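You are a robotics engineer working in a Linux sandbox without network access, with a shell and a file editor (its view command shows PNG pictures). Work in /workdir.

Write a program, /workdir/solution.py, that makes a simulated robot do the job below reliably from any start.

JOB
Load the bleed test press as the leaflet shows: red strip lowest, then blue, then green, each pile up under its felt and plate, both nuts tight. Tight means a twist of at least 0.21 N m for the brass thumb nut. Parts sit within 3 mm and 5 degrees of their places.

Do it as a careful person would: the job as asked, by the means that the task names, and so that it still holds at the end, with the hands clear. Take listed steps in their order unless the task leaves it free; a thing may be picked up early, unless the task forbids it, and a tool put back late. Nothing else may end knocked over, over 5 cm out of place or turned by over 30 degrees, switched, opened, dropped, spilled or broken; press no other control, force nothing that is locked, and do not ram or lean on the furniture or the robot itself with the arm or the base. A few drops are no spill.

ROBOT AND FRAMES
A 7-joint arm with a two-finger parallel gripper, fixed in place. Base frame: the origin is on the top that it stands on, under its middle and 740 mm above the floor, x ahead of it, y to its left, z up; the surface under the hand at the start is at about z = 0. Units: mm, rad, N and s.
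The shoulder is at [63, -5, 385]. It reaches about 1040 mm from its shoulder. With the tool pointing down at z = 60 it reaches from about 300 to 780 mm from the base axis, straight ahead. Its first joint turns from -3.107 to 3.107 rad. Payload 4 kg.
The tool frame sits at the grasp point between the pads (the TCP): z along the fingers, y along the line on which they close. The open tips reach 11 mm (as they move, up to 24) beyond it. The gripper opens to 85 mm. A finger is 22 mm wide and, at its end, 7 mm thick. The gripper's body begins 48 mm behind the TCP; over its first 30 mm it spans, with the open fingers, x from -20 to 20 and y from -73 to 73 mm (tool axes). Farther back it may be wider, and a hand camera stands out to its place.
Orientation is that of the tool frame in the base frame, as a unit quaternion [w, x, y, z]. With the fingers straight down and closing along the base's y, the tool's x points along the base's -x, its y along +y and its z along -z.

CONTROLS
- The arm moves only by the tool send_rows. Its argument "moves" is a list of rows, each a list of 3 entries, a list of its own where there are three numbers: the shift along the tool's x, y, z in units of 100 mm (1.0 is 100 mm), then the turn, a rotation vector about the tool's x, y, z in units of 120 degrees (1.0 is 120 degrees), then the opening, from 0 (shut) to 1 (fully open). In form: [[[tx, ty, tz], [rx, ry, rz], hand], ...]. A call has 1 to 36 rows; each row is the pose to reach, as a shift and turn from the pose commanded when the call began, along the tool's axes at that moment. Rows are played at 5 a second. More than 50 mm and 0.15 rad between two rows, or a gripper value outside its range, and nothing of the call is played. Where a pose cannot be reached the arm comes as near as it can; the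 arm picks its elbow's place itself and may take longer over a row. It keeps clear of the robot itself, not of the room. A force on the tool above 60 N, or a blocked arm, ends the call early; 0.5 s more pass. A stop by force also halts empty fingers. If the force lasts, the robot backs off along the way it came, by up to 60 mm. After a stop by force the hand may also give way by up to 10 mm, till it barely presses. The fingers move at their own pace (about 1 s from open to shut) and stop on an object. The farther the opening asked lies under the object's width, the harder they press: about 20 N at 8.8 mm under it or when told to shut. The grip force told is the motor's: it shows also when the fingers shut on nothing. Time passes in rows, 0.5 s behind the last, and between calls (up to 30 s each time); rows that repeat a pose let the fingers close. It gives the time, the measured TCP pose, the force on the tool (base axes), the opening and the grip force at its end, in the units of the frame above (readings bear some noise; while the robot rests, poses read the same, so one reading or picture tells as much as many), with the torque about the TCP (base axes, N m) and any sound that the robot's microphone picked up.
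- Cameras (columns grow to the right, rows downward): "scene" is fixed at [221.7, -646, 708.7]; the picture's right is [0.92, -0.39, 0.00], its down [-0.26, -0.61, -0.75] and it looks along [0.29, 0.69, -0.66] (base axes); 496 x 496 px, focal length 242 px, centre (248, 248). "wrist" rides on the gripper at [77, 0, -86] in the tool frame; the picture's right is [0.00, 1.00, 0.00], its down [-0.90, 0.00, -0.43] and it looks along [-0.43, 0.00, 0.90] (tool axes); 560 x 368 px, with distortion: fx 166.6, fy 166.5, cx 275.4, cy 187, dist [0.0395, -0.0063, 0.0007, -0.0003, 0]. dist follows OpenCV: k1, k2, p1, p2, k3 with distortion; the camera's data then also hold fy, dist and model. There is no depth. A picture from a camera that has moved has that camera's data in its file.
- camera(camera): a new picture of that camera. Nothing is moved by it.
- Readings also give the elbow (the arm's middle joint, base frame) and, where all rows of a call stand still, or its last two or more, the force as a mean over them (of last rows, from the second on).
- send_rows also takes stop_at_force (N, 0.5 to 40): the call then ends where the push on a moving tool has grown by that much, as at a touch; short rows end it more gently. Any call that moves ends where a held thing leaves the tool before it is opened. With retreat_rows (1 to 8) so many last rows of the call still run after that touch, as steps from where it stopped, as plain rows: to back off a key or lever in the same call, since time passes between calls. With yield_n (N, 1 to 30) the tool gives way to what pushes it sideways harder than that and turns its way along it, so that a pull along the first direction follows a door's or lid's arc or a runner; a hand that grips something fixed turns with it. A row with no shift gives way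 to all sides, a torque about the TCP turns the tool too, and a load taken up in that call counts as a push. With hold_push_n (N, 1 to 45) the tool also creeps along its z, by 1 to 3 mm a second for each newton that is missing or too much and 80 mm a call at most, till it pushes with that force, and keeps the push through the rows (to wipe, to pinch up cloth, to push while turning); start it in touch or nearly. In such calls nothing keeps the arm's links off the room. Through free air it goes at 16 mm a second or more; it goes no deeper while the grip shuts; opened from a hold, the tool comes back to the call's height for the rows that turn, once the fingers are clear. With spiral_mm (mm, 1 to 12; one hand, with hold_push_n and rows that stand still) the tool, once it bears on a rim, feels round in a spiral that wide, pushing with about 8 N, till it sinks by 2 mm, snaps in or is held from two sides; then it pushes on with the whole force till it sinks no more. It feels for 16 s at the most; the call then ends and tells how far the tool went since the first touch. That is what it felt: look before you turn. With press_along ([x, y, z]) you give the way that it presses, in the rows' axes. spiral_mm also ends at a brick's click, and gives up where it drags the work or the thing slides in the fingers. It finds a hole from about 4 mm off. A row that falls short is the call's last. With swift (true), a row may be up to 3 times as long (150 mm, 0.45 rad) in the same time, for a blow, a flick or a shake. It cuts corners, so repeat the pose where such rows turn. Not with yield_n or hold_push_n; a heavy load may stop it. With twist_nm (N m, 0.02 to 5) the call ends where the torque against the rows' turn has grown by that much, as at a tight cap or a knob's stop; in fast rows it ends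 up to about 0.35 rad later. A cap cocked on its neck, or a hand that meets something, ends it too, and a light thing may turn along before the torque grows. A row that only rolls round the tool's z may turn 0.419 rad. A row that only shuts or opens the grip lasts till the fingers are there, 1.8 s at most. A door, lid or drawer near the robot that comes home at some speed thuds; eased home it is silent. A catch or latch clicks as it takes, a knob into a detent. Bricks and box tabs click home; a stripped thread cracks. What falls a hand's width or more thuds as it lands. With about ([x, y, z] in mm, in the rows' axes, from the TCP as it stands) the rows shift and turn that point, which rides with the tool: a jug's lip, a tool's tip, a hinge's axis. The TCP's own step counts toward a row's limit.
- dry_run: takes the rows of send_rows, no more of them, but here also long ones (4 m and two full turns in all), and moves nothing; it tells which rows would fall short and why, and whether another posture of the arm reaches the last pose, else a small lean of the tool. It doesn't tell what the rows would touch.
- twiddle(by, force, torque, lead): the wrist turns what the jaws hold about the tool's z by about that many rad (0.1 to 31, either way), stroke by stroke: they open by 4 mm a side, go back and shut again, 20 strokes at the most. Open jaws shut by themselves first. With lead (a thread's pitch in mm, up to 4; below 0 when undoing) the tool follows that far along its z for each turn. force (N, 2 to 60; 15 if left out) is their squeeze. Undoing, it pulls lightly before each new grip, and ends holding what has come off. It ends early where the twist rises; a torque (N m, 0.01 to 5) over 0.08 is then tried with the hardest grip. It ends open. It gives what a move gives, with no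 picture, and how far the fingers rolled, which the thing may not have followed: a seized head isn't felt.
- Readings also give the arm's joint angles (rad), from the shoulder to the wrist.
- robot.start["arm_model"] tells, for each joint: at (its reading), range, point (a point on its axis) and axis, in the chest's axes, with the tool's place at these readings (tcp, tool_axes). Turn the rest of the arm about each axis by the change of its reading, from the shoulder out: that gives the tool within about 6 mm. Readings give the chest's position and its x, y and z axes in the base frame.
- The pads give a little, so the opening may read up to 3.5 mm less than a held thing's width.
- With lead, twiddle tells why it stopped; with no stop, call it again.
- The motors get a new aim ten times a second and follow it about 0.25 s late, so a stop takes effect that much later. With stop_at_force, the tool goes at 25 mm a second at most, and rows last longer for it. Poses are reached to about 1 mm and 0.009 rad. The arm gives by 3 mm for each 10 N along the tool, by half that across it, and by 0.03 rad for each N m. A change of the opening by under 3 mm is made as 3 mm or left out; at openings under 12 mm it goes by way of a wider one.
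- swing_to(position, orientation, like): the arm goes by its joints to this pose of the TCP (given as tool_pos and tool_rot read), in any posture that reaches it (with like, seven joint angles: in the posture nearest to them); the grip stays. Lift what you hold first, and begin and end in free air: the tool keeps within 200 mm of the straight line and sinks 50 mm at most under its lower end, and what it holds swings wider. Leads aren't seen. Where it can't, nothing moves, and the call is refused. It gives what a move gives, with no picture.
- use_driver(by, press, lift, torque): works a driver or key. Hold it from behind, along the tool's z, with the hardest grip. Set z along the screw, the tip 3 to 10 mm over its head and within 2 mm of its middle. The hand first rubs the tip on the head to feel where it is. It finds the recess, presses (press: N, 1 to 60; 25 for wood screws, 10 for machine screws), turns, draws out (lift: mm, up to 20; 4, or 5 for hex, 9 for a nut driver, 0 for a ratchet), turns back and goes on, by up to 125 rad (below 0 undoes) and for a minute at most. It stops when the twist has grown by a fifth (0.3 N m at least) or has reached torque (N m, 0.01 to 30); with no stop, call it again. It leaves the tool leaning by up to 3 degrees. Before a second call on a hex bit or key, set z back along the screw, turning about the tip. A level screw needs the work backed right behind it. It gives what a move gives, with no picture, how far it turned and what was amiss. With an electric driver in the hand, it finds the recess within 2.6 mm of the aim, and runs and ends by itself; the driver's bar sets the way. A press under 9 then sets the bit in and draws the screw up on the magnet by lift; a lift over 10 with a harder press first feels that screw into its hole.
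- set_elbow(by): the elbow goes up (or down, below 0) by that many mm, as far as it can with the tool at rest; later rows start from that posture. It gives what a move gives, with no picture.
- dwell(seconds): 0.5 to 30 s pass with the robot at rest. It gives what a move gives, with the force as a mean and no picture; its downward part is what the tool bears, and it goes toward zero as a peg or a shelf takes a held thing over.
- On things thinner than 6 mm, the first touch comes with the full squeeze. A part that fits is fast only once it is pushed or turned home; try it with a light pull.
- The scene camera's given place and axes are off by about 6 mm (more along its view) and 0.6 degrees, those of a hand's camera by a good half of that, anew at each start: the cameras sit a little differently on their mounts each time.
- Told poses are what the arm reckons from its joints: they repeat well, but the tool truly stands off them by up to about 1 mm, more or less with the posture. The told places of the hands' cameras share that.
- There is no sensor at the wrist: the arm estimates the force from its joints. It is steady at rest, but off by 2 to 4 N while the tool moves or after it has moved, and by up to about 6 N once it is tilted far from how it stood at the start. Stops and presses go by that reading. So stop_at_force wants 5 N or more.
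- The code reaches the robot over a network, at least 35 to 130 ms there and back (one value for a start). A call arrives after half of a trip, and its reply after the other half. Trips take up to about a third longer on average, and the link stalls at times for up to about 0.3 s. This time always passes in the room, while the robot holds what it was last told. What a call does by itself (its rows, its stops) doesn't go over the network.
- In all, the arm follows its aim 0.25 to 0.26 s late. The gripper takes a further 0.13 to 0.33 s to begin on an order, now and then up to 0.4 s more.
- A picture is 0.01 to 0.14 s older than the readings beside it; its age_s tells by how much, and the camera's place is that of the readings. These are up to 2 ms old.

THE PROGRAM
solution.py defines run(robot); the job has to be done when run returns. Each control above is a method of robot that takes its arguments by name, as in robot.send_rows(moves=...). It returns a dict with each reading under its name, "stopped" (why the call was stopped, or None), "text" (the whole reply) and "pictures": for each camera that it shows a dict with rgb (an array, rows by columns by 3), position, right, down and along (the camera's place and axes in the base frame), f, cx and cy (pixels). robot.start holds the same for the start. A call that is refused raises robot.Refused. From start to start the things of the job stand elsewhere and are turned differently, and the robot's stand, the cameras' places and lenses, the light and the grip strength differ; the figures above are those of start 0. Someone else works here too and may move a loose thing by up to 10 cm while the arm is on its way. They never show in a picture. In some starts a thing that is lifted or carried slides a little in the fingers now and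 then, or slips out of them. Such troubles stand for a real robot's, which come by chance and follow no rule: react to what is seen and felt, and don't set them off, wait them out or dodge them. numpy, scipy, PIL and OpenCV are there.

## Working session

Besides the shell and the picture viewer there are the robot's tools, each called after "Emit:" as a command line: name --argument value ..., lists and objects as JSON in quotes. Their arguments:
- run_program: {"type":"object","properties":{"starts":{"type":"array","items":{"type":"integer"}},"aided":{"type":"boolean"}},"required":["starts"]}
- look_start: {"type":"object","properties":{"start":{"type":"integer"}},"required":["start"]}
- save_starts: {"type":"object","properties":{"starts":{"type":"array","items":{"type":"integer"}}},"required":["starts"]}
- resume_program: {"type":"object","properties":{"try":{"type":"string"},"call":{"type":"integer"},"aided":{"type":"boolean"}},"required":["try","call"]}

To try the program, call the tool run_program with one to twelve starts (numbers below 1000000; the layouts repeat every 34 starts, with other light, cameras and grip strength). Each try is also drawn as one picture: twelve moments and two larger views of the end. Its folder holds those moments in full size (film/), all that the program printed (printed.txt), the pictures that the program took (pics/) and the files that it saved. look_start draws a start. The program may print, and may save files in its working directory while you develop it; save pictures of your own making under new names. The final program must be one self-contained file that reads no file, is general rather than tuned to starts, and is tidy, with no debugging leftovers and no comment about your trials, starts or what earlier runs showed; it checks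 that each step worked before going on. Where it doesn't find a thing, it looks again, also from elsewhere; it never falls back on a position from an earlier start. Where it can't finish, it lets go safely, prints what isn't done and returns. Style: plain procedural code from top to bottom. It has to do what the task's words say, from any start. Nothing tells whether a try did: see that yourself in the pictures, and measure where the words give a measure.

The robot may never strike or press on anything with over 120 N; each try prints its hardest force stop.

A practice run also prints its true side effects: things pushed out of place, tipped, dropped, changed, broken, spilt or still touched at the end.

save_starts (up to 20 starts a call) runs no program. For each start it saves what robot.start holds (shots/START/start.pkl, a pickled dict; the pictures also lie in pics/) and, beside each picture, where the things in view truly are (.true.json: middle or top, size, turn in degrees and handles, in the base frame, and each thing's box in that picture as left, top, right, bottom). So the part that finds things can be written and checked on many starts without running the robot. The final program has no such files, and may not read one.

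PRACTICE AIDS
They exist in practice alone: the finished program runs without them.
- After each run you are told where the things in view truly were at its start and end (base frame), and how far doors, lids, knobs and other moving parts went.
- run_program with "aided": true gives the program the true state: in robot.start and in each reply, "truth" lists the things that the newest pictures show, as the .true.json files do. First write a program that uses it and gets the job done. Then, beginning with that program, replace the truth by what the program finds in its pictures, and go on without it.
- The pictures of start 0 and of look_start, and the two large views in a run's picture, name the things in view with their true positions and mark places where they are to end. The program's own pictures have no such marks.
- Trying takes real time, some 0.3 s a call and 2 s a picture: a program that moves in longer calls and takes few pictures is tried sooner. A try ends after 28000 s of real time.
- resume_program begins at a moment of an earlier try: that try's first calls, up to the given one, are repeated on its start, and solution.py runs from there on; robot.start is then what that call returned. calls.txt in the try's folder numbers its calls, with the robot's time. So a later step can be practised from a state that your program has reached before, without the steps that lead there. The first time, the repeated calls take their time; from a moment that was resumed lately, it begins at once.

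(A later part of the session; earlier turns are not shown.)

Emit:
run_program --starts '[1,3,4,9]' --aided true

```text
start 1: the program ran to its end; ended at 961 s after 536 calls; force stops 0; side effects: none; picture: runs/019_start1/film.png
truly, at the start (base frame, mm): red carpet strip middle [555.0, 307.0, 23.0], turned -6.0 degrees; white felt pad middle [670.0, 217.0, 19.0], turned -6.0 degrees; clear press plate middle [169.0, 204.0, 20.0], turned 0.0 degrees; blue carpet strip middle [563.0, 385.0, 23.0], turned -6.0 degrees; white felt pad middle [678.0, 294.0, 19.0], turned -6.0 degrees; clear press plate middle [168.0, 294.0, 20.0], turned 0.0 degrees; green carpet strip middle [547.0, 230.0, 23.0], turned -6.0 degrees; white felt pad middle [686.0, 372.0, 19.0], turned -6.0 degrees; clear press plate middle [168.0, 384.0, 20.0], turned 0.0 degrees; blue pressure bar middle [342.0, 367.0, 13.0], turned -17.0 degrees; brass thumb nut middle [483.0, -11.0, 8.0], turned -37.0 degrees; brass thumb nut middle [288.0, 101.0, 8.0], turned -80.0 degrees; leaflet middle [411.0, 548.0, 133.0], turned -3.0 degrees; plate board middle [168.0, 294.0, 9.0], turned 0.0 degrees; bleed test press middle [380.0, 250.0, 55.0], turned 0.0 degrees
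truly, at the end (base frame, mm): red carpet strip middle [380.0, 250.0, 23.0], turned 0.0 degrees; white felt pad middle [381.0, 249.0, 31.0], turned 0.0 degrees; clear press plate middle [381.0, 250.0, 75.0], turned 0.0 degrees; blue carpet strip middle [381.0, 250.0, 43.0], turned 0.0 degrees; white felt pad middle [380.0, 251.0, 51.0], turned 0.0 degrees; clear press plate middle [379.0, 250.0, 35.0], turned 0.0 degrees; green carpet strip middle [380.0, 250.0, 63.0], turned 0.0 degrees; clear press plate middle [379.0, 250.0, 55.0], turned 0.0 degrees; blue pressure bar middle [380.0, 251.0, 91.0], turned 0.0 degrees; brass thumb nut middle [438.0, 250.0, 95.0], turned -114.0 degrees; brass thumb nut middle [322.0, 250.0, 96.0], turned -156.0 degrees; bleed test press middle [380.0, 250.0, 55.0], turned 0.0 degrees; specimen board middle [616.0, 301.0, 9.0], turned -6.0 degrees; leaflet middle [411.0, 548.0, 133.0], turned -3.0 degrees; plate board middle [168.0, 294.0, 9.0], turned 0.0 degrees
The press is loaded and both nuts are tight.
t=961

start 3: the program ran to its end; ended at 1233 s after 643 calls; force stops 0; side effects: none; picture: runs/019_start3/film.png
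truly, at the start (base frame, mm): red carpet strip middle [626.0, 109.0, 23.0], turned 3.0 degrees; white felt pad middle [754.0, 38.0, 19.0], turned 3.0 degrees; clear press plate middle [201.0, 20.0, 20.0], turned 5.0 degrees; blue carpet strip middle [622.0, 187.0, 23.0], turned 3.0 degrees; white felt pad middle [750.0, 115.0, 19.0], turned 3.0 degrees; clear press plate middle [194.0, 110.0, 20.0], turned 5.0 degrees; green carpet strip middle [630.0, 31.0, 23.0], turned 3.0 degrees; white felt pad middle [746.0, 193.0, 19.0], turned 3.0 degrees; clear press plate middle [187.0, 200.0, 20.0], turned 5.0 degrees; blue pressure bar middle [424.0, 274.0, 13.0], turned -147.0 degrees; brass thumb nut middle [323.0, 15.0, 8.0], turned -2.0 degrees; brass thumb nut middle [393.0, 56.0, 8.0], turned 7.0 degrees; leaflet middle [443.0, 455.0, 133.0], turned -1.0 degrees; bleed test press middle [430.0, 150.0, 55.0], turned 0.0 degrees; plate board middle [194.0, 110.0, 9.0], turned 5.0 degrees
truly, at the end (base frame, mm): red carpet strip middle [430.0, 151.0, 23.0], turned 0.0 degrees; clear press plate middle [429.0, 150.0, 75.0], turned 0.0 degrees; blue carpet strip middle [430.0, 151.0, 43.0], turned -1.0 degrees; clear press plate middle [429.0, 150.0, 55.0], turned 0.0 degrees; green carpet strip middle [429.0, 149.0, 63.0], turned -1.0 degrees; clear press plate middle [430.0, 150.0, 35.0], turned 0.0 degrees; blue pressure bar middle [430.0, 151.0, 91.0], turned 180.0 degrees; brass thumb nut middle [488.0, 150.0, 95.0], turned -28.0 degrees; bleed test press middle [430.0, 150.0, 55.0], turned 0.0 degrees; specimen board middle [688.0, 112.0, 9.0], turned 3.0 degrees; leaflet middle [443.0, 455.0, 133.0], turned -1.0 degrees; plate board middle [194.0,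 110.0, 9.0], turned 5.0 degrees
The press is loaded and both nuts are tight.
t=1232 plate@322 felt@522

start 4: the program ran to its end; ended at 1042 s after 497 calls; force stops 0; side effects: none; picture: runs/019_start4/film.png
truly, at the start (base frame, mm): red carpet strip middle [220.0, 623.0, 23.0], turned 102.0 degrees; white felt pad middle [270.0, 761.0, 19.0], turned 102.0 degrees; clear press plate middle [328.0, 169.0, 20.0], turned 67.0 degrees; blue carpet strip middle [144.0, 607.0, 23.0], turned 102.0 degrees; white felt pad middle [194.0, 745.0, 19.0], turned 102.0 degrees; clear press plate middle [245.0, 203.0, 20.0], turned 67.0 degrees; green carpet strip middle [296.0, 640.0, 23.0], turned 102.0 degrees; white felt pad middle [118.0, 728.0, 19.0], turned 102.0 degrees; clear press plate middle [162.0, 238.0, 20.0], turned 67.0 degrees; blue pressure bar middle [34.0, 596.0, 13.0], turned -95.0 degrees; brass thumb nut middle [118.0, 367.0, 8.0], turned 177.0 degrees; brass thumb nut middle [104.0, 496.0, 8.0], turned -83.0 degrees; bleed test press middle [200.0, 430.0, 55.0], turned 90.0 degrees; plate board middle [245.0, 203.0, 9.0], turned 67.0 degrees
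truly, at the end (base frame, mm): red carpet strip middle [200.0, 431.0, 23.0], turned 90.0 degrees; white felt pad middle [200.0, 431.0, 70.0], turned 90.0 degrees; clear press plate middle [201.0, 430.0, 35.0], turned 90.0 degrees; blue carpet strip middle [201.0, 430.0, 43.0], turned 90.0 degrees; white felt pad middle [201.0, 431.0, 51.0], turned 90.0 degrees; clear press plate middle [201.0, 430.0, 55.0], turned 90.0 degrees; green carpet strip middle [201.0, 430.0, 63.0], turned 90.0 degrees; white felt pad middle [201.0, 431.0, 31.0], turned 90.0 degrees; clear press plate middle [201.0, 429.0, 75.0], turned 90.0 degrees; blue pressure bar middle [34.0, 596.0, 13.0], turned -95.0 degrees; brass thumb nut middle [118.0, 367.0, 8.0], turned 177.0 degrees; brass thumb nut middle [104.0, 496.0, 8.0], turned -83.0 degrees; leaflet middle [-114.0, 471.0, 133.0], turned 92.0 degrees; bleed test press middle [200.0, 430.0, 55.0], turned 90.0 degrees; specimen board middle [207.0, 684.0, 9.0], turned 102.0 degrees
Not done: bar, tightening the nuts. Reason: a bar could not be put in.
t=1041 felt@191 plate@550 bar@655 bar@709 bar@761 bar@815 bar@871 bar@925 bar@979 bar@1033

start 9: the program ran to its end; ended at 1149 s after 630 calls; force stops 0; side effects: none; picture: runs/019_start9/film.png
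truly, at the start (base frame, mm): red carpet strip middle [641.0, 176.0, 23.0], turned 8.0 degrees; white felt pad middle [775.0, 116.0, 19.0], turned 8.0 degrees; clear press plate middle [207.0, 40.0, 20.0], turned -7.0 degrees; blue carpet strip middle [630.0, 253.0, 23.0], turned 8.0 degrees; white felt pad middle [764.0, 193.0, 19.0], turned 8.0 degrees; clear press plate middle [219.0, 129.0, 20.0], turned -7.0 degrees; green carpet strip middle [652.0, 98.0, 23.0], turned 8.0 degrees; white felt pad middle [753.0, 270.0, 19.0], turned 8.0 degrees; clear press plate middle [230.0, 218.0, 20.0], turned -7.0 degrees; blue pressure bar middle [405.0, 264.0, 13.0], turned 2.0 degrees; brass thumb nut middle [610.0, -93.0, 8.0], turned -30.0 degrees; brass thumb nut middle [440.0, 26.0, 8.0], turned -108.0 degrees; leaflet middle [489.0, 425.0, 133.0], turned -1.0 degrees; plate board middle [219.0, 129.0, 9.0], turned -7.0 degrees; bleed test press middle [430.0, 150.0, 55.0], turned 0.0 degrees
truly, at the end (base frame, mm): red carpet strip middle [429.0, 149.0, 23.0], turned 0.0 degrees; white felt pad middle [429.0, 150.0, 31.0], turned 0.0 degrees; clear press plate middle [429.0, 150.0, 75.0], turned 0.0 degrees; blue carpet strip middle [429.0, 150.0, 43.0], turned 0.0 degrees; clear press plate middle [429.0, 150.0, 55.0], turned 0.0 degrees; green carpet strip middle [429.0, 149.0, 63.0], turned 1.0 degrees; clear press plate middle [429.0, 149.0, 35.0], turned 0.0 degrees; blue pressure bar middle [430.0, 150.0, 91.0], turned 0.0 degrees; brass thumb nut middle [372.0, 150.0, 95.0], turned -91.0 degrees; brass thumb nut middle [488.0, 150.0, 95.0], turned 180.0 degrees; bleed test press middle [430.0, 150.0, 55.0], turned 0.0 degrees; leaflet middle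 [489.0, 425.0, 133.0], turned -1.0 degrees; specimen board middle [703.0, 184.0, 9.0], turned 8.0 degrees; plate board middle [219.0, 129.0, 9.0], turned -7.0 degrees
The press is loaded and both nuts are tight.
t=1148 plate@344
```

```bash
cd /workdir; cat runs/019_start1/log.txt | cut -c1-220
```

```text
   2.2   spot green strip 0.52(546,245)
   2.2   spot plate 0.62(167,382)
  25.4   fit seat_camera fingers v 0 (1.2 0.6 -5.5 y-0.3 t0.0) s1.00 m1.00 
  25.4   spot press 0.77(379,249) 0.30(551,479)
  25.4   fit find_press press v 3 (381.6 248.4 0.0 y-0.0 t0.0) s0.50 m0.50 err[1.6 -1.6 z0.0 y-0.0] tilt 0
  44.4   fit find_press press v 7 (380.2 249.7 0.0 y0.0 t0.0) s0.91 m0.91 err[0.2 -0.3 z0.0 y0.0] tilt 0
  44.4   leaflet (392.3 552.0 0.0 y-5.0 t0.0) [([411.0, 548.0, 133.0], -3.0)] eye [ 76.5  -2.4 -79.6]
  44.4   spot bar 0.89(341,366) 0.54(577,388) 0.13(279,336) 0.12(375,306)
  44.4   spot blue strip 0.76(562,383) 0.47(322,369) 0.20(400,343) 0.04(288,343)
  44.4   spot felt 0.69(676,293) 0.63(684,371) 0.54(668,217) 0.37(-85,213) 0.36(148,-88) 0.35(556,-90)
  44.4   spot green strip 0.74(544,229) 0.04(576,261) 0.02(512,197) 0.00(96,197)
  44.4   spot nut 0.86(289,102) 0.74(483,-11) 0.07(149,-129) 0.06(417,-133) 0.06(423,-213)
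  44.4   spot plate 0.80(169,384) 0.79(169,204) 0.66(169,294) 0.05(133,152) 0.05(215,152) 0.04(123,436)
  44.4   spot red strip 0.76(552,307) 0.08(426,-148) 0.08(186,-122) 0.08(280,133)
  64.1 PLAN red strip cost 9 lean -0 along 0 side 0 (552.6 307.4 17.0 y176.0 t0.0)
  73.7   fit locate red strip v 8 (554.9 307.4 17.0 y173.9 t0.0) s0.75 m0.75 err[0.2 -0.4 z-0.5 y-0.1] tilt 0
  73.7 PLAN red strip cost 10 lean -0 along 0 side 0 (554.9 307.4 17.0 y173.9 t0.0)
  76.9   fit locate red strip v 9 (555.0 307.3 17.0 y174.3 t0.0) s0.69 m0.69 err[0.1 -0.3 z-0.5 y0.3] tilt 0
  86.6 PICK red strip True op 40.0 grip 29.4 tip -1.3
  89.7   fit measure_hold red strip v 10 (379.3 131.3 132.0 y-0.1 t1.0) s1.00 m1.00 err[0.4 0.2 z-0.5 y0.9] tilt 1
  89.7   fit measure_hold red strip v 10 (379.4 131.1 132.2 y-0.0 t0.3) s1.00 m1.00 err[0.4 0.1 z-0.3 y1.0] tilt 1
  89.7   hold (379.4 131.2 132.2 y-0.0 t0.3) err[0.4 0.2 z-0.3 y1.0] tilt 1 tip -1.2 op 40.0
  89.7   fit follow_press press v 10 (379.4 249.6 0.0 y-0.4 t0.0) s0.87 m0.87 err[-0.6 -0.4 z0.0 y-0.4] tilt 0
 101.8 PUT red strip True
 101.8   fit lies_right red strip v 11 (379.6 250.5 18.0 y0.4 t0.0) s0.75 m0.75 err[-0.4 0.5 z-0.5 y0.4] tilt 0
 101.8 PLAN felt cost 1 lean -0 along 0 side 0 (676.6 293.4 17.0 y172.0 t0.0)
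 101.8 PLAN felt cost 7 lean -4 along -0 side -20 (684.6 371.4 17.0 y172.0 t0.0)
 101.8 PLAN felt cost 1 lean -0 along 0 side 0 (668.6 217.4 17.0 y172.0 t0.0)
 103.7 PLAN felt cost 1 lean -0 along 0 side 0 (668.6 217.4 17.0 y172.0 t0.0)
 107.1   fit locate felt v 12 (670.2 216.4 17.0 y174.1 t0.0) s1.00 m1.00 err[-0.2 0.6 z0.0 y0.1] tilt 0
 107.1 PLAN felt cost 1 lean -0 along 0 side 0 (670.2 216.4 17.0 y174.1 t0.0)
 109.8   fit locate felt v 13 (670.6 216.1 17.0 y174.1 t0.0) s0.50 m0.50 err[-0.7 0.8 z0.0 y0.1] tilt 0
 118.6 PICK felt True op 40.0 grip 30.3 tip -3.8
 122.5   fit measure_hold felt v 14 (378.1 132.3 138.0 y0.0 t10.9) s0.94 m0.94 err[-1.6 0.2 z6.0 y0.0] tilt 1
 122.5   fit measure_hold felt v 14 (379.0 132.3 132.1 y-0.0 t0.1) s1.00 m1.00 err[-0.0 0.3 z0.1 y-0.0] tilt 1
 122.5   hold (379.0 132.2 132.1 y-0.1 t0.1) err[-0.0 0.2 z0.1 y-0.1] tilt 1 tip -3.9 op 40.0
 122.5   fit follow_press press v 14 (380.0 248.9 0.0 y-0.1 t0.0) s0.65 m0.65 err[-0.0 -1.1 z0.0 y-0.1] tilt 0
 122.5   fit askew_top red strip v 14 (379.3 250.1 18.0 y-0.1 t0.0) s0.79 m0.79 err[-0.7 0.1 z-0.5 y-0.1] tilt 0
 136.9 PUT felt True
 136.9   fit lies_right felt v 15 (381.5 248.3 29.0 y-0.3 t0.0) s0.96 m0.96 err[0.5 -0.7 z-0.0 y-0.3] tilt 0
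 136.9 PLAN plate cost 2 lean -0 along 0 side 0 (169.6 384.4 17.0 y0.0 t0.0)
 136.9 PLAN plate cost 12 lean 12 along -0 side 40 (169.6 204.4 17.0 y0.0 t0.0)
 136.9 PLAN plate cost 2 lean -0 along 0 side 0 (169.6 294.4 17.0 y0.0 t0.0)
 139.6 PLAN plate cost 2 lean -0 along 0 side 0 (169.6 294.4 17.0 y0.0 t0.0)
 142.1   fit locate plate v 16 (168.3 294.5 17.0 y0.2 t0.0) s0.86 m0.86 err[0.3 0.5 z-0.5 y0.2] tilt 0
 142.1 PLAN plate cost 2 lean -0 along 0 side 0 (168.3 294.5 17.0 y0.2 t0.0)
 144.6   fit locate plate v 17 (168.9 294.5 17.0 y-0.1 t0.0) s0.89 m0.89 err[0.9 0.5 z-0.5 y-0.1] tilt 0
 156.1 PICK plate True op 56.0 grip 30.8 tip -6.8
 160.1   fit measure_hold plate v 18 (381.0 131.3 131.7 y0.1 t1.1) s0.75 m0.75 err[1.1 -0.7 z0.2 y0.1] tilt 0
 160.1   fit measure_hold plate v 18 (381.1 131.3 131.8 y0.0 t0.2) s0.79 m0.79 err[1.1 -0.7 z0.3 y0.0] tilt 0
 160.1   hold (381.1 131.5 131.8 y-0.1 t0.2) err[1.1 -0.5 z0.3 y-0.1] tilt 0 tip -6.9 op 56.0
 160.1   fit follow_press press v 18 (379.9 248.9 0.0 y-0.1 t0.0) s0.60 m0.60 err[-0.1 -1.1 z0.0 y-0.1] tilt 0
 160.1   fit askew_top felt v 18 (381.1 248.8 29.0 y-0.3 t0.0) s1.00 m1.00 err[0.1 -0.2 z-0.0 y-0.3] tilt 0
 178.8 PUT plate True
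 180.6 PLAN blue strip cost 1 lean -0 along 0 side 0 (562.6 383.4 17.0 y176.0 t0.0)
 184.6   fit locate blue strip v 19 (561.4 385.0 17.0 y174.2 t0.0) s0.50 m0.50 err[1.5 0.1 z-0.5 y0.2] tilt 0
 184.6 PLAN blue strip cost 1 lean -0 along 0 side 0 (561.4 385.0 17.0 y174.2 t0.0)
 187.4   fit locate blue strip v 20 (562.5 385.0 17.0 y174.6 t0.0) s0.50 m0.50 err[0.5 0.1 z-0.5 y0.6] tilt 0
 197.1 PICK blue strip True op 40.0 grip 32.0 tip -1.8
 200.7   fit measure_hold blue strip v 21 (379.1 132.4 131.2 y-0.5 t1.1) s0.88 m0.88 err[-2.0 0.3 z-1.3 y-0.5] tilt 0
 200.7   fit measure_hold blue strip v 21 (381.1 132.3 132.0 y-0.3 t0.1) s1.00 m1.00 err[0.1 0.3 z-0.5 y-0.3] tilt 0
 200.7   hold (381.1 132.2 132.0 y-0.3 t0.1) err[0.1 0.2 z-0.5 y-0.3] tilt 0 tip -1.9 op 40.0
 200.7   fit follow_press press v 21 (380.2 248.9 0.0 y0.0 t0.0) s1.00 m1.00 err[0.2 -1.1 z0.0 y0.0] tilt 0
 214.8 PUT blue strip True
 214.8   fit lies_right blue strip v 22 (381.5 249.9 38.0 y0.4 t0.0) s1.00 m1.00 err[0.5 -0.1 z0.5 y0.4] tilt 0
 214.8 PLAN felt cost 1 lean -0 along 0 side 0 (676.6 293.4 17.0 y172.0 t0.0)
 214.8 PLAN felt cost 7 lean -4 along -0 side -20 (684.6 371.4 17.0 y172.0 t0.0)
 217.1 PLAN felt cost 1 lean -0 along 0 side 0 (676.6 293.4 17.0 y172.0 t0.0)
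 221.1   fit locate felt v 23 (678.1 293.9 17.0 y173.9 t0.0) s1.00 m1.00 err[-0.1 0.1 z0.0 y-0.1] tilt 0
 221.1 PLAN felt cost 1 lean -0 along 0 side 0 (678.1 293.9 17.0 y173.9 t0.0)
 223.6   fit locate felt v 24 (678.7 293.4 17.0 y174.0 t0.0) s1.00 m1.00 err[-0.7 0.5 z0.0 y-0.0] tilt 0
 233.3 PICK felt True op 40.0 grip 30.3 tip -3.6
 237.9   fit measure_hold felt v 25 (378.7 132.2 138.3 y0.0 t9.5) s0.81 m0.81 err[-1.0 0.2 z6.3 y0.0] tilt 1
 237.9   fit measure_hold felt v 25 (379.2 132.2 132.3 y-0.0 t0.3) s0.83 m0.83 err[0.2 0.2 z0.3 y-0.0] tilt 1
 237.9   hold (379.2 132.2 132.3 y-0.1 t0.3) err[0.2 0.2 z0.3 y-0.1] tilt 1 tip -3.8 op 40.0
 237.9   fit follow_press press v 25 (380.2 248.9 0.0 y-0.1 t0.0) s0.88 m0.88 err[0.2 -1.1 z0.0 y-0.1] tilt 0
 237.9   fit askew_top blue strip v 25 (381.7 248.9 38.0 y0.3 t0.0) s1.00 m1.00 err[0.7 -1.1 z0.5 y0.3] tilt 0
 251.4 PUT felt True
 251.4   fit lies_right felt v 26 (380.5 250.6 49.0 y-0.9 t0.0) s0.88 m0.88 err[0.5 -0.4 z-0.0 y-0.9] tilt 0
 251.4 PLAN plate cost 2 lean -0 along 0 side 0 (169.6 384.4 17.0 y0.0 t0.0)
 251.4 PLAN plate cost 12 lean 12 along -0 side 40 (169.6 204.4 17.0 y0.0 t0.0)
 254.0 PLAN plate cost 2 lean -0 along 0 side 0 (169.6 384.4 17.0 y0.0 t0.0)
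 256.8   fit locate plate v 27 (168.0 384.2 17.0 y0.4 t0.0) s0.89 m0.45 err[0.0 0.2 z-0.5 y0.4] tilt 0
 256.8 PLAN plate cost 2 lean -0 along 0 side 0 (168.0 384.2 17.0 y0.4 t0.0)
 259.3   fit locate plate v 28 (168.2 384.7 17.0 y-0.1 t0.0) s0.86 m0.86 err[0.2 0.7 z-0.5 y-0.1] tilt 0
 269.2 PICK plate True op 56.0 grip 30.9 tip -6.2
 273.4   fit measure_hold plate v 29 (380.5 130.8 131.9 y0.1 t1.4) s0.79 m0.79 err[0.5 -1.2 z-0.6 y0.1] tilt 0
 273.4   fit measure_hold plate v 29 (380.5 130.7 132.1 y0.1 t0.2) s0.71 m0.71 err[0.5 -1.3 z-0.4 y0.1] tilt 0
 273.4   hold (380.5 131.1 132.1 y-0.0 t0.2) err[0.5 -0.9 z-0.4 y-0.0] tilt 0 tip -6.2 op 56.0
 273.4   fit follow_press press v 29 (379.9 248.4 0.0 y-0.1 t0.0) s0.88 m0.88 err[-0.1 -1.6 z0.0 y-0.1] tilt 0
 273.4   fit askew_top felt v 29 (380.2 249.3 49.0 y-0.3 t0.0) s0.95 m0.95 err[0.2 -1.7 z-0.0 y-0.3] tilt 0
 290.9 PUT plate True
 292.5 PLAN green strip cost 1 lean -0 along 0 side 0 (544.6 229.4 17.0 y172.0 t0.0)
 294.6   fit locate green strip v 30 (546.5 229.9 17.0 y174.1 t0.0) s0.81 m0.81 err[0.5 0.2 z-0.5 y0.1] tilt 0
 294.6 PLAN green strip cost 1 lean -0 along 0 side 0 (546.5 229.9 17.0 y174.1 t0.0)
 297.2   fit locate green strip v 31 (546.9 229.7 17.0 y174.3 t0.0) s0.94 m0.94 err[0.1 0.3 z-0.5 y0.3] tilt 0
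 306.6 PICK green strip True op 40.0 grip 32.6 tip -1.8
 309.2   fit measure_hold green strip v 32 (380.3 132.1 131.6 y-0.2 t0.3) s1.00 m1.00 err[0.3 0.1 z0.1 y-0.2] tilt 1
 309.2   fit measure_hold green strip v 32 (380.3 132.1 131.7 y-0.3 t0.2) s1.00 m1.00 err[0.3 0.1 z0.2 y-0.3] tilt 1
 309.2   hold (380.3 132.0 131.7 y-0.1 t0.2) err[0.3 0.0 z0.2 y-0.1] tilt 1 tip -1.7 op 40.0
 309.2   fit follow_press press v 32 (380.1 248.9 0.0 y0.0 t0.0) s1.00 m1.00 err[0.1 -1.1 z0.0 y0.0] tilt 0
 322.3 PUT green strip True
 322.3   fit lies_right green strip v 33 (380.3 250.0 58.0 y0.1 t0.0) s1.00 m1.00 err[0.3 0.0 z0.5 y0.1] tilt 0
 323.9 PLAN felt cost 7 lean -4 along -0 side -20 (684.6 371.4 17.0 y172.0 t0.0)
 328.2   fit locate felt v 34 (686.2 371.3 17.0 y174.1 t0.0) s1.00 m1.00 err[-0.2 0.7 z0.0 y0.1] tilt 0
 328.2 PLAN felt cost 8 lean -4 along -0 side -20 (686.2 371.3 17.0 y174.1 t0.0)
 330.8   fit locate felt v 35 (686.4 371.4 17.0 y173.8 t0.0) s1.00 m1.00 err[-0.5 0.6 z0.0 y-0.2] tilt 0
 340.4 PICK felt True op 40.0 grip 31.2 tip -3.7
 345.3   fit measure_hold felt v 36 (380.7 131.6 143.4 y1.0 t19.2) s0.73 m0.73 err[-2.4 0.2 z11.3 y-0.0] tilt 1
 345.3   fit measure_hold felt v 36 (380.4 131.9 131.9 y0.3 t0.3) s0.81 m0.81 err[0.4 -0.1 z-0.1 y-0.7] tilt 1
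 345.3   hold (380.4 131.5 131.9 y0.2 t0.3) err[0.4 -0.5 z-0.1 y-0.8] tilt 1 tip -3.7 op 40.0
 345.3   fit follow_press press v 36 (379.7 248.8 0.0 y-0.1 t0.0) s0.88 m0.88 err[-0.3 -1.2 z0.0 y-0.1] tilt 0
 345.3   fit askew_top green strip v 36 (380.0 248.6 58.0 y-0.5 t0.0) s0.94 m0.94 err[-0.0 -1.4 z0.5 y-0.5] tilt 0
 357.8 PUT felt True
 357.8   fit lies_right felt v 37 (380.1 249.7 69.0 y0.0 t0.0) s0.96 m0.96 err[0.1 -0.3 z1.0 y0.0] tilt 0
 359.6 PLAN plate cost 12 lean 12 along -0 side 40 (169.6 204.4 17.0 y0.0 t0.0)
 361.7   fit locate plate v 38 (168.3 204.4 17.0 y0.2 t0.0) s0.96 m0.96 err[-0.7 0.4 z-0.5 y0.2] tilt 0
 361.7 PLAN plate cost 12 lean 12 along -0 side 40 (168.3 204.4 17.0 y0.2 t0.0)
 365.0   fit locate plate v 39 (168.7 204.5 17.0 y0.2 t0.0) s0.93 m0.93 err[-0.3 0.5 z-0.5 y0.2] tilt 0
 377.6 PICK plate True op 56.0 grip 30.6 tip -6.9
 379.5   fit measure_hold plate v 40 (379.2 131.1 132.0 y0.1 t0.4) s0.68 m0.51 err[-0.8 -0.9 z0.5 y0.1] tilt 0
 379.5   fit measure_hold plate v 40 (379.0 131.1 131.7 y0.1 t0.2) s0.73 m0.55 err[-1.0 -0.9 z0.2 y0.1] tilt 0
 379.5   hold (379.0 131.1 131.7 y0.1 t0.2) err[-1.0 -0.9 z0.2 y0.1] tilt 0 tip -7.1 op 56.0
 379.5   fit follow_press press v 40 (379.8 248.5 0.0 y0.1 t0.0) s0.75 m0.75 err[-0.2 -1.5 z0.0 y0.1] tilt 0
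 379.5   fit askew_top felt v 40 (380.3 248.6 69.0 y0.0 t0.0) s0.86 m0.86 err[0.3 -1.4 z1.0 y0.0] tilt 0
 395.9 PUT plate True
 397.9 PLAN bar cost 2 lean -0 along 0 side 0 (341.6 366.4 0.0 y164.0 t0.0)
 400.9   fit locate bar v 41 (342.9 367.2 0.0 y162.7 t0.0) s0.89 m0.89 err[-0.8 -0.5 z0.0 y-0.3] tilt 0
 400.9 PLAN bar cost 2 lean -0 along 0 side 0 (342.9 367.2 0.0 y162.7 t0.0)
 403.6   fit locate bar v 42 (342.6 367.1 0.0 y162.5 t0.0) s0.93 m0.93 err[-0.6 -0.3 z0.0 y-0.5] tilt 0
 411.6 PICK bar True op 14.0 grip 34.8 tip 11.1
 414.8   fit measure_hold bar v 43 (380.4 131.2 132.7 y-0.3 t0.2) s0.86 m0.86 err[0.4 -0.7 z0.7 y-0.3] tilt 0
 414.8   fit measure_hold bar v 43 (380.3 131.3 132.5 y-0.3 t0.2) s0.86 m0.86 err[0.4 -0.8 z0.5 y-0.3] tilt 0
 414.8   hold (380.3 131.3 132.5 y-0.3 t0.2) err[0.4 -0.8 z0.5 y-0.3] tilt 0 tip 10.9 op 14.0
 414.8   fit follow_press press v 43 (379.9 248.9 0.0 y-0.1 t0.0) s1.00 m1.00 err[-0.1 -1.1 z0.0 y-0.1] tilt 0
 430.9 PUT bar True
 430.9 PLAN nut cost 4 lean 4 along 0 side 0 (289.6 102.4 0.0 y0.0 t0.0)
 430.9 PLAN nut cost 0 lean -0 along 0 side 0 (483.6 -11.6 0.0 y0.0 t0.0)
 433.1 PLAN nut cost 0 lean -0 along 0 side 0 (483.6 -11.6 0.0 y0.0 t0.0)
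 436.1   fit locate nut v 44 (482.2 -11.3 0.0 y0.0 t0.0) s0.78 m0.78 err[-0.8 -0.3 z0.0 y0.0] tilt 0
 436.1 PLAN nut cost 0 lean -0 along 0 side 0 (482.2 -11.3 0.0 y0.0 t0.0)
 438.9   fit locate nut v 45 (482.7 -11.4 0.0 y0.0 t0.0) s0.89 m0.89 err[-0.3 -0.4 z0.0 y0.0] tilt 0
 450.3 PICK nut True op 27.6 grip 28.4 tip 3.3
 452.2   fit measure_hold nut v 46 (439.7 132.1 134.7 y0.2 t0.8) s1.00 m1.00 err[1.6 0.1 z1.7 y0.0] tilt 1
 452.2   fit measure_hold nut v 46 (438.0 132.1 132.8 y0.2 t0.1) s1.00 m1.00 err[0.0 0.1 z-0.2 y0.0] tilt 1
 452.2   hold (438.0 132.2 132.8 y0.2 t0.1) err[0.0 0.1 z-0.2 y0.0] tilt 1 tip 3.2 op 27.6
 452.2   fit follow_press press v 46 (380.4 249.0 0.0 y-0.1 t0.0) s1.00 m1.00 err[0.4 -1.0 z0.0 y-0.1] tilt 0
 464.2   STOP stopped in row 10: the force on the tool changed by as much  (439.1 249.9 122.0 y-0.2 t0.2) F [-0.2, 0.5, -0.4] T -0.09 op 27.6  ['move', 'lower_onto_posts']
 466.9 PUT nut True
 470.6   fit follow_press press v 47 (380.6 249.3 0.0 y0.2 t0.0) s1.00 m1.00 err[0.5 -0.7 z0.0 y0.2] tilt 0
 470.6   fit look_at_nut nut v 47 (438.6 249.8 96.3 y0.0 t0.0) s0.62 m0.62 err[0.6 -0.2 z1.3 y0.0] tilt 0
 573.8   fit follow_press press v 48 (380.6 249.3 0.0 y0.2 t0.0) s1.00 m1.00 err[0.6 -0.7 z0.0 y0.2] tilt 0
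 573.8   fit look_at_nut nut v 48 (438.6 250.0 89.4 y0.0 t0.0) s0.62 m0.62 err[0.6 0.0 z0.4 y0.0] tilt 0
 592.4 NUT 58.0 0.15 False q3 -0.4 88.8
 602.2 NUT 58.0 0.15 False q3 -0.4 88.2
 605.2   STOP stopped in row 4: the torque grew by the amount asked; the c (438.3 250.3 118.0 y97.7 t0.3) F [-0.5, -0.5, -0.3] T 0.13 op 27.2  ['roll', 'stroke']
 607.1 NUT 58.0 0.15 True q3 -0.4 88.2
 608.6 PLAN nut cost 5 lean 4 along 0 side 0 (289.6 102.4 0.0 y0.0 t0.0)
 613.3   fit locate nut v 49 (288.1 101.3 0.0 y0.0 t0.0) s0.81 m0.81 err[0.1 0.3 z0.0 y0.0] tilt 0
 613.3 PLAN nut cost 5 lean 4 along 0 side 0 (288.1 101.3 0.0 y0.0 t0.0)
 616.3   fit locate nut v 50 (287.8 101.5 0.0 y0.0 t0.0) s1.00 m1.00 err[-0.2 0.5 z0.0 y0.0] tilt 0
 624.4 PICK nut True op 27.2 grip 28.3 tip 3.0
 626.5   fit measure_hold nut v 51 (324.0 131.9 134.6 y0.2 t1.3) s1.00 m1.00 err[2.1 -0.0 z1.6 y0.0] tilt 2
 626.5   fit measure_hold nut v 51 (322.2 132.1 132.5 y0.2 t0.1) s1.00 m1.00 err[0.2 0.1 z-0.5 y0.0] tilt 2
 626.5   hold (322.2 131.9 132.5 y0.2 t0.1) err[0.2 -0.0 z-0.5 y0.0] tilt 2 tip 2.9 op 27.2
 626.5   fit follow_press press v 51 (379.7 248.8 0.0 y-0.1 t0.0) s0.60 m0.60 err[-0.3 -1.2 z0.0 y-0.1] tilt 0
 638.6   STOP stopped in row 10: the force on the tool changed by as much  (324.5 249.6 121.8 y0.2 t4.0) F [-0.5, -0.6, 1.0] T 0.09 op 27.2  ['move', 'lower_onto_posts']
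 641.2 PUT nut True
 645.2   fit follow_press press v 52 (380.1 250.1 0.0 y-0.0 t0.0) s1.00 m1.00 err[0.1 0.1 z0.0 y-0.0] tilt 0
 645.2   fit look_at_nut nut v 52 (322.3 250.2 95.5 y0.0 t0.0) s0.75 m0.75 err[0.3 0.2 z0.5 y0.0] tilt 0
 742.2   fit follow_press press v 53 (380.3 250.0 0.0 y-0.1 t0.0) s0.75 m0.75 err[0.3 0.0 z0.0 y-0.1] tilt 0
 742.2   fit look_at_nut nut v 53 (322.3 250.2 88.9 y0.0 t0.0) s0.69 m0.69 err[0.3 0.2 z-0.1 y0.0] tilt 0
 754.5   STOP stopped in row 9: the torque grew by the amount asked; the c (322.3 249.8 119.3 y63.2 t0.2) F [-0.8, -1.2, 0.2] T 0.19 op 27.2  ['roll', 'stroke']
 758.2 NUT -58.0 0.15 True q3 -0.3 88.7
 764.8   fit follow_press press v 54 (380.8 249.5 0.0 y0.2 t0.0) s1.00 m1.00 err[0.8 -0.5 z0.0 y0.2] tilt 0
 764.8   fit look_at_nut nut v 54 (438.5 250.1 88.2 y0.0 t0.0) s0.62 m0.62 err[0.5 0.1 z0.2 y0.0] tilt 0
 782.0 NUT 58.0 0.04 False q3 -0.4 88.0
 785.2   STOP stopped in row 5: the torque grew by the amount asked; the c (438.1 250.7 117.7 y109.5 t0.2) F [-0.8, 0.8, 0.0] T 0.0 op 27.2  ['roll', 'stroke']
 786.8 NUT 58.0 0.04 True q3 -0.4 88.0
 791.0   STOP stopped in row 7: the torque grew by the amount asked; the c (438.0 250.9 118.0 y105.2 t0.1) F [-1.3, 0.0, 0.9] T 0.07 op 27.2  ['roll', 'stroke']
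 792.5 NUT 58.0 0.04 True q3 -0.4 88.0
 799.4   fit follow_press press v 55 (380.3 249.7 0.0 y-0.1 t0.0) s0.75 m0.75 err[0.3 -0.3 z0.0 y-0.1] tilt 0
 799.4   fit look_at_nut nut v 55 (322.7 249.5 88.9 y0.0 t0.0) s0.62 m0.62 err[0.7 -0.5 z-0.1 y0.0] tilt 0
 814.5 NUT -58.0 0.04 False q3 -0.3 88.6
 821.0   STOP stopped in row 13: the torque grew by the amount asked; the  (322.3 249.8 118.7 y98.0 t0.2) F [-1.3, 0.5, -1.0] T 0.21 op 28.0  ['roll', 'stroke']
 822.8 NUT -58.0 0.04 True q3 -0.3 88.5
 837.2 NUT -58.0 0.04 False q3 -0.3 88.3
 847.8   STOP stopped in row 25: the torque grew by the amount asked; the  (322.4 249.7 117.7 y71.6 t0.3) F [-1.3, -0.5, 0.4] T 0.21 op 28.0  ['roll', 'stroke']
 849.8 NUT -58.0 0.04 True q3 -0.4 88.1
 860.1 NUT -58.0 0.04 False q3 -0.4 88.0
 863.5   STOP stopped in row 4: the torque grew by the amount asked; the c (322.3 249.7 117.9 y120.0 t0.3) F [-0.1, -0.1, 0.7] T 0.03 op 27.6  ['roll', 'stroke']
 864.9 NUT -58.0 0.04 True q3 -0.4 88.0
 871.6   STOP stopped in row 15: the torque grew by the amount asked; the  (322.3 249.8 117.8 y97.5 t0.5) F [-1.8, 0.5, 0.5] T 0.08 op 27.2  ['roll', 'stroke']
 873.4 NUT -58.0 0.04 True q3 -0.4 88.0
 880.0   fit follow_press press v 56 (380.2 249.8 0.0 y0.3 t0.0) s1.00 m1.00 err[0.2 -0.2 z0.0 y0.3] tilt 0
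 880.0   fit look_at_nut nut v 56 (438.2 250.5 88.2 y0.0 t0.0) s0.62 m0.62 err[0.2 0.5 z1.2 y0.0] tilt 0
 890.6   STOP stopped in row 3: the torque grew by the amount asked; the c (438.3 249.7 118.5 y114.1 t0.5) F [-2.4, 0.3, -1.1] T -0.09 op 26.8  ['roll', 'stroke']
 892.2 NUT 58.0 0.04 True q3 -0.4 88.2
 894.9   STOP stopped in row 3: the torque grew by the amount asked; the c (438.3 249.7 118.5 y113.4 t0.5) F [-1.7, 0.0, -0.1] T -0.04 op 27.2  ['roll', 'stroke']
 896.5 NUT 58.0 0.04 True q3 -0.4 88.2
 904.1   fit follow_press press v 57 (380.8 249.3 0.0 y0.2 t0.0) s1.00 m1.00 err[0.8 -0.7 z0.0 y0.2] tilt 0
 904.1   fit look_at_nut nut v 57 (438.7 250.1 88.2 y0.0 t0.0) s0.62 m0.62 err[0.7 0.1 z1.2 y0.0] tilt 0
 908.8 TT start ([(95.0, -111.0)], [0.0])
 916.2 TT 0.09 0.25 grip 35.1 ([(95.0, -112.0)], [0.0])
 925.4 TT -0.05 0.13 grip 35.1 ([(95.0, -112.0)], [0.0])
 934.5 TT -0.07 0.18 grip 35.0 ([(95.0, -113.0)], [0.0])
 951.7   STOP the twist at the wrist rose to the torque asked for (438.4 249.1 120.9 y109.3 t0.2) F [0.1, -0.3, -1.5] T 0.08 op 41.2  ['<module>', '_run_code']
 951.7 TT twiddle t: 951.7 tool_pos: [438.4, 249.1, 120.9] tool_rot: [0.0, 0.579, 0.816, 0.002] ft_force: [0.1, -0.3, -1.5] mean force: [0.08, -0.26, -1.41] ft_torque: [0.16, 0.02, 0.08] opening: 41.2 grip_force: 0.1 joi
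 959.7 TT twiddle t: 959.7 tool_pos: [438.3, 249.5, 120.6] tool_rot: [-0.002, 0.898, 0.44, 0.001] ft_force: [-0.3, 1.0, -0.6] mean force: [-0.22, 1.0, -0.64] ft_torque: [0.0, -0.07, 0.22] opening: 41.2 grip_force: 0.1 jo
```

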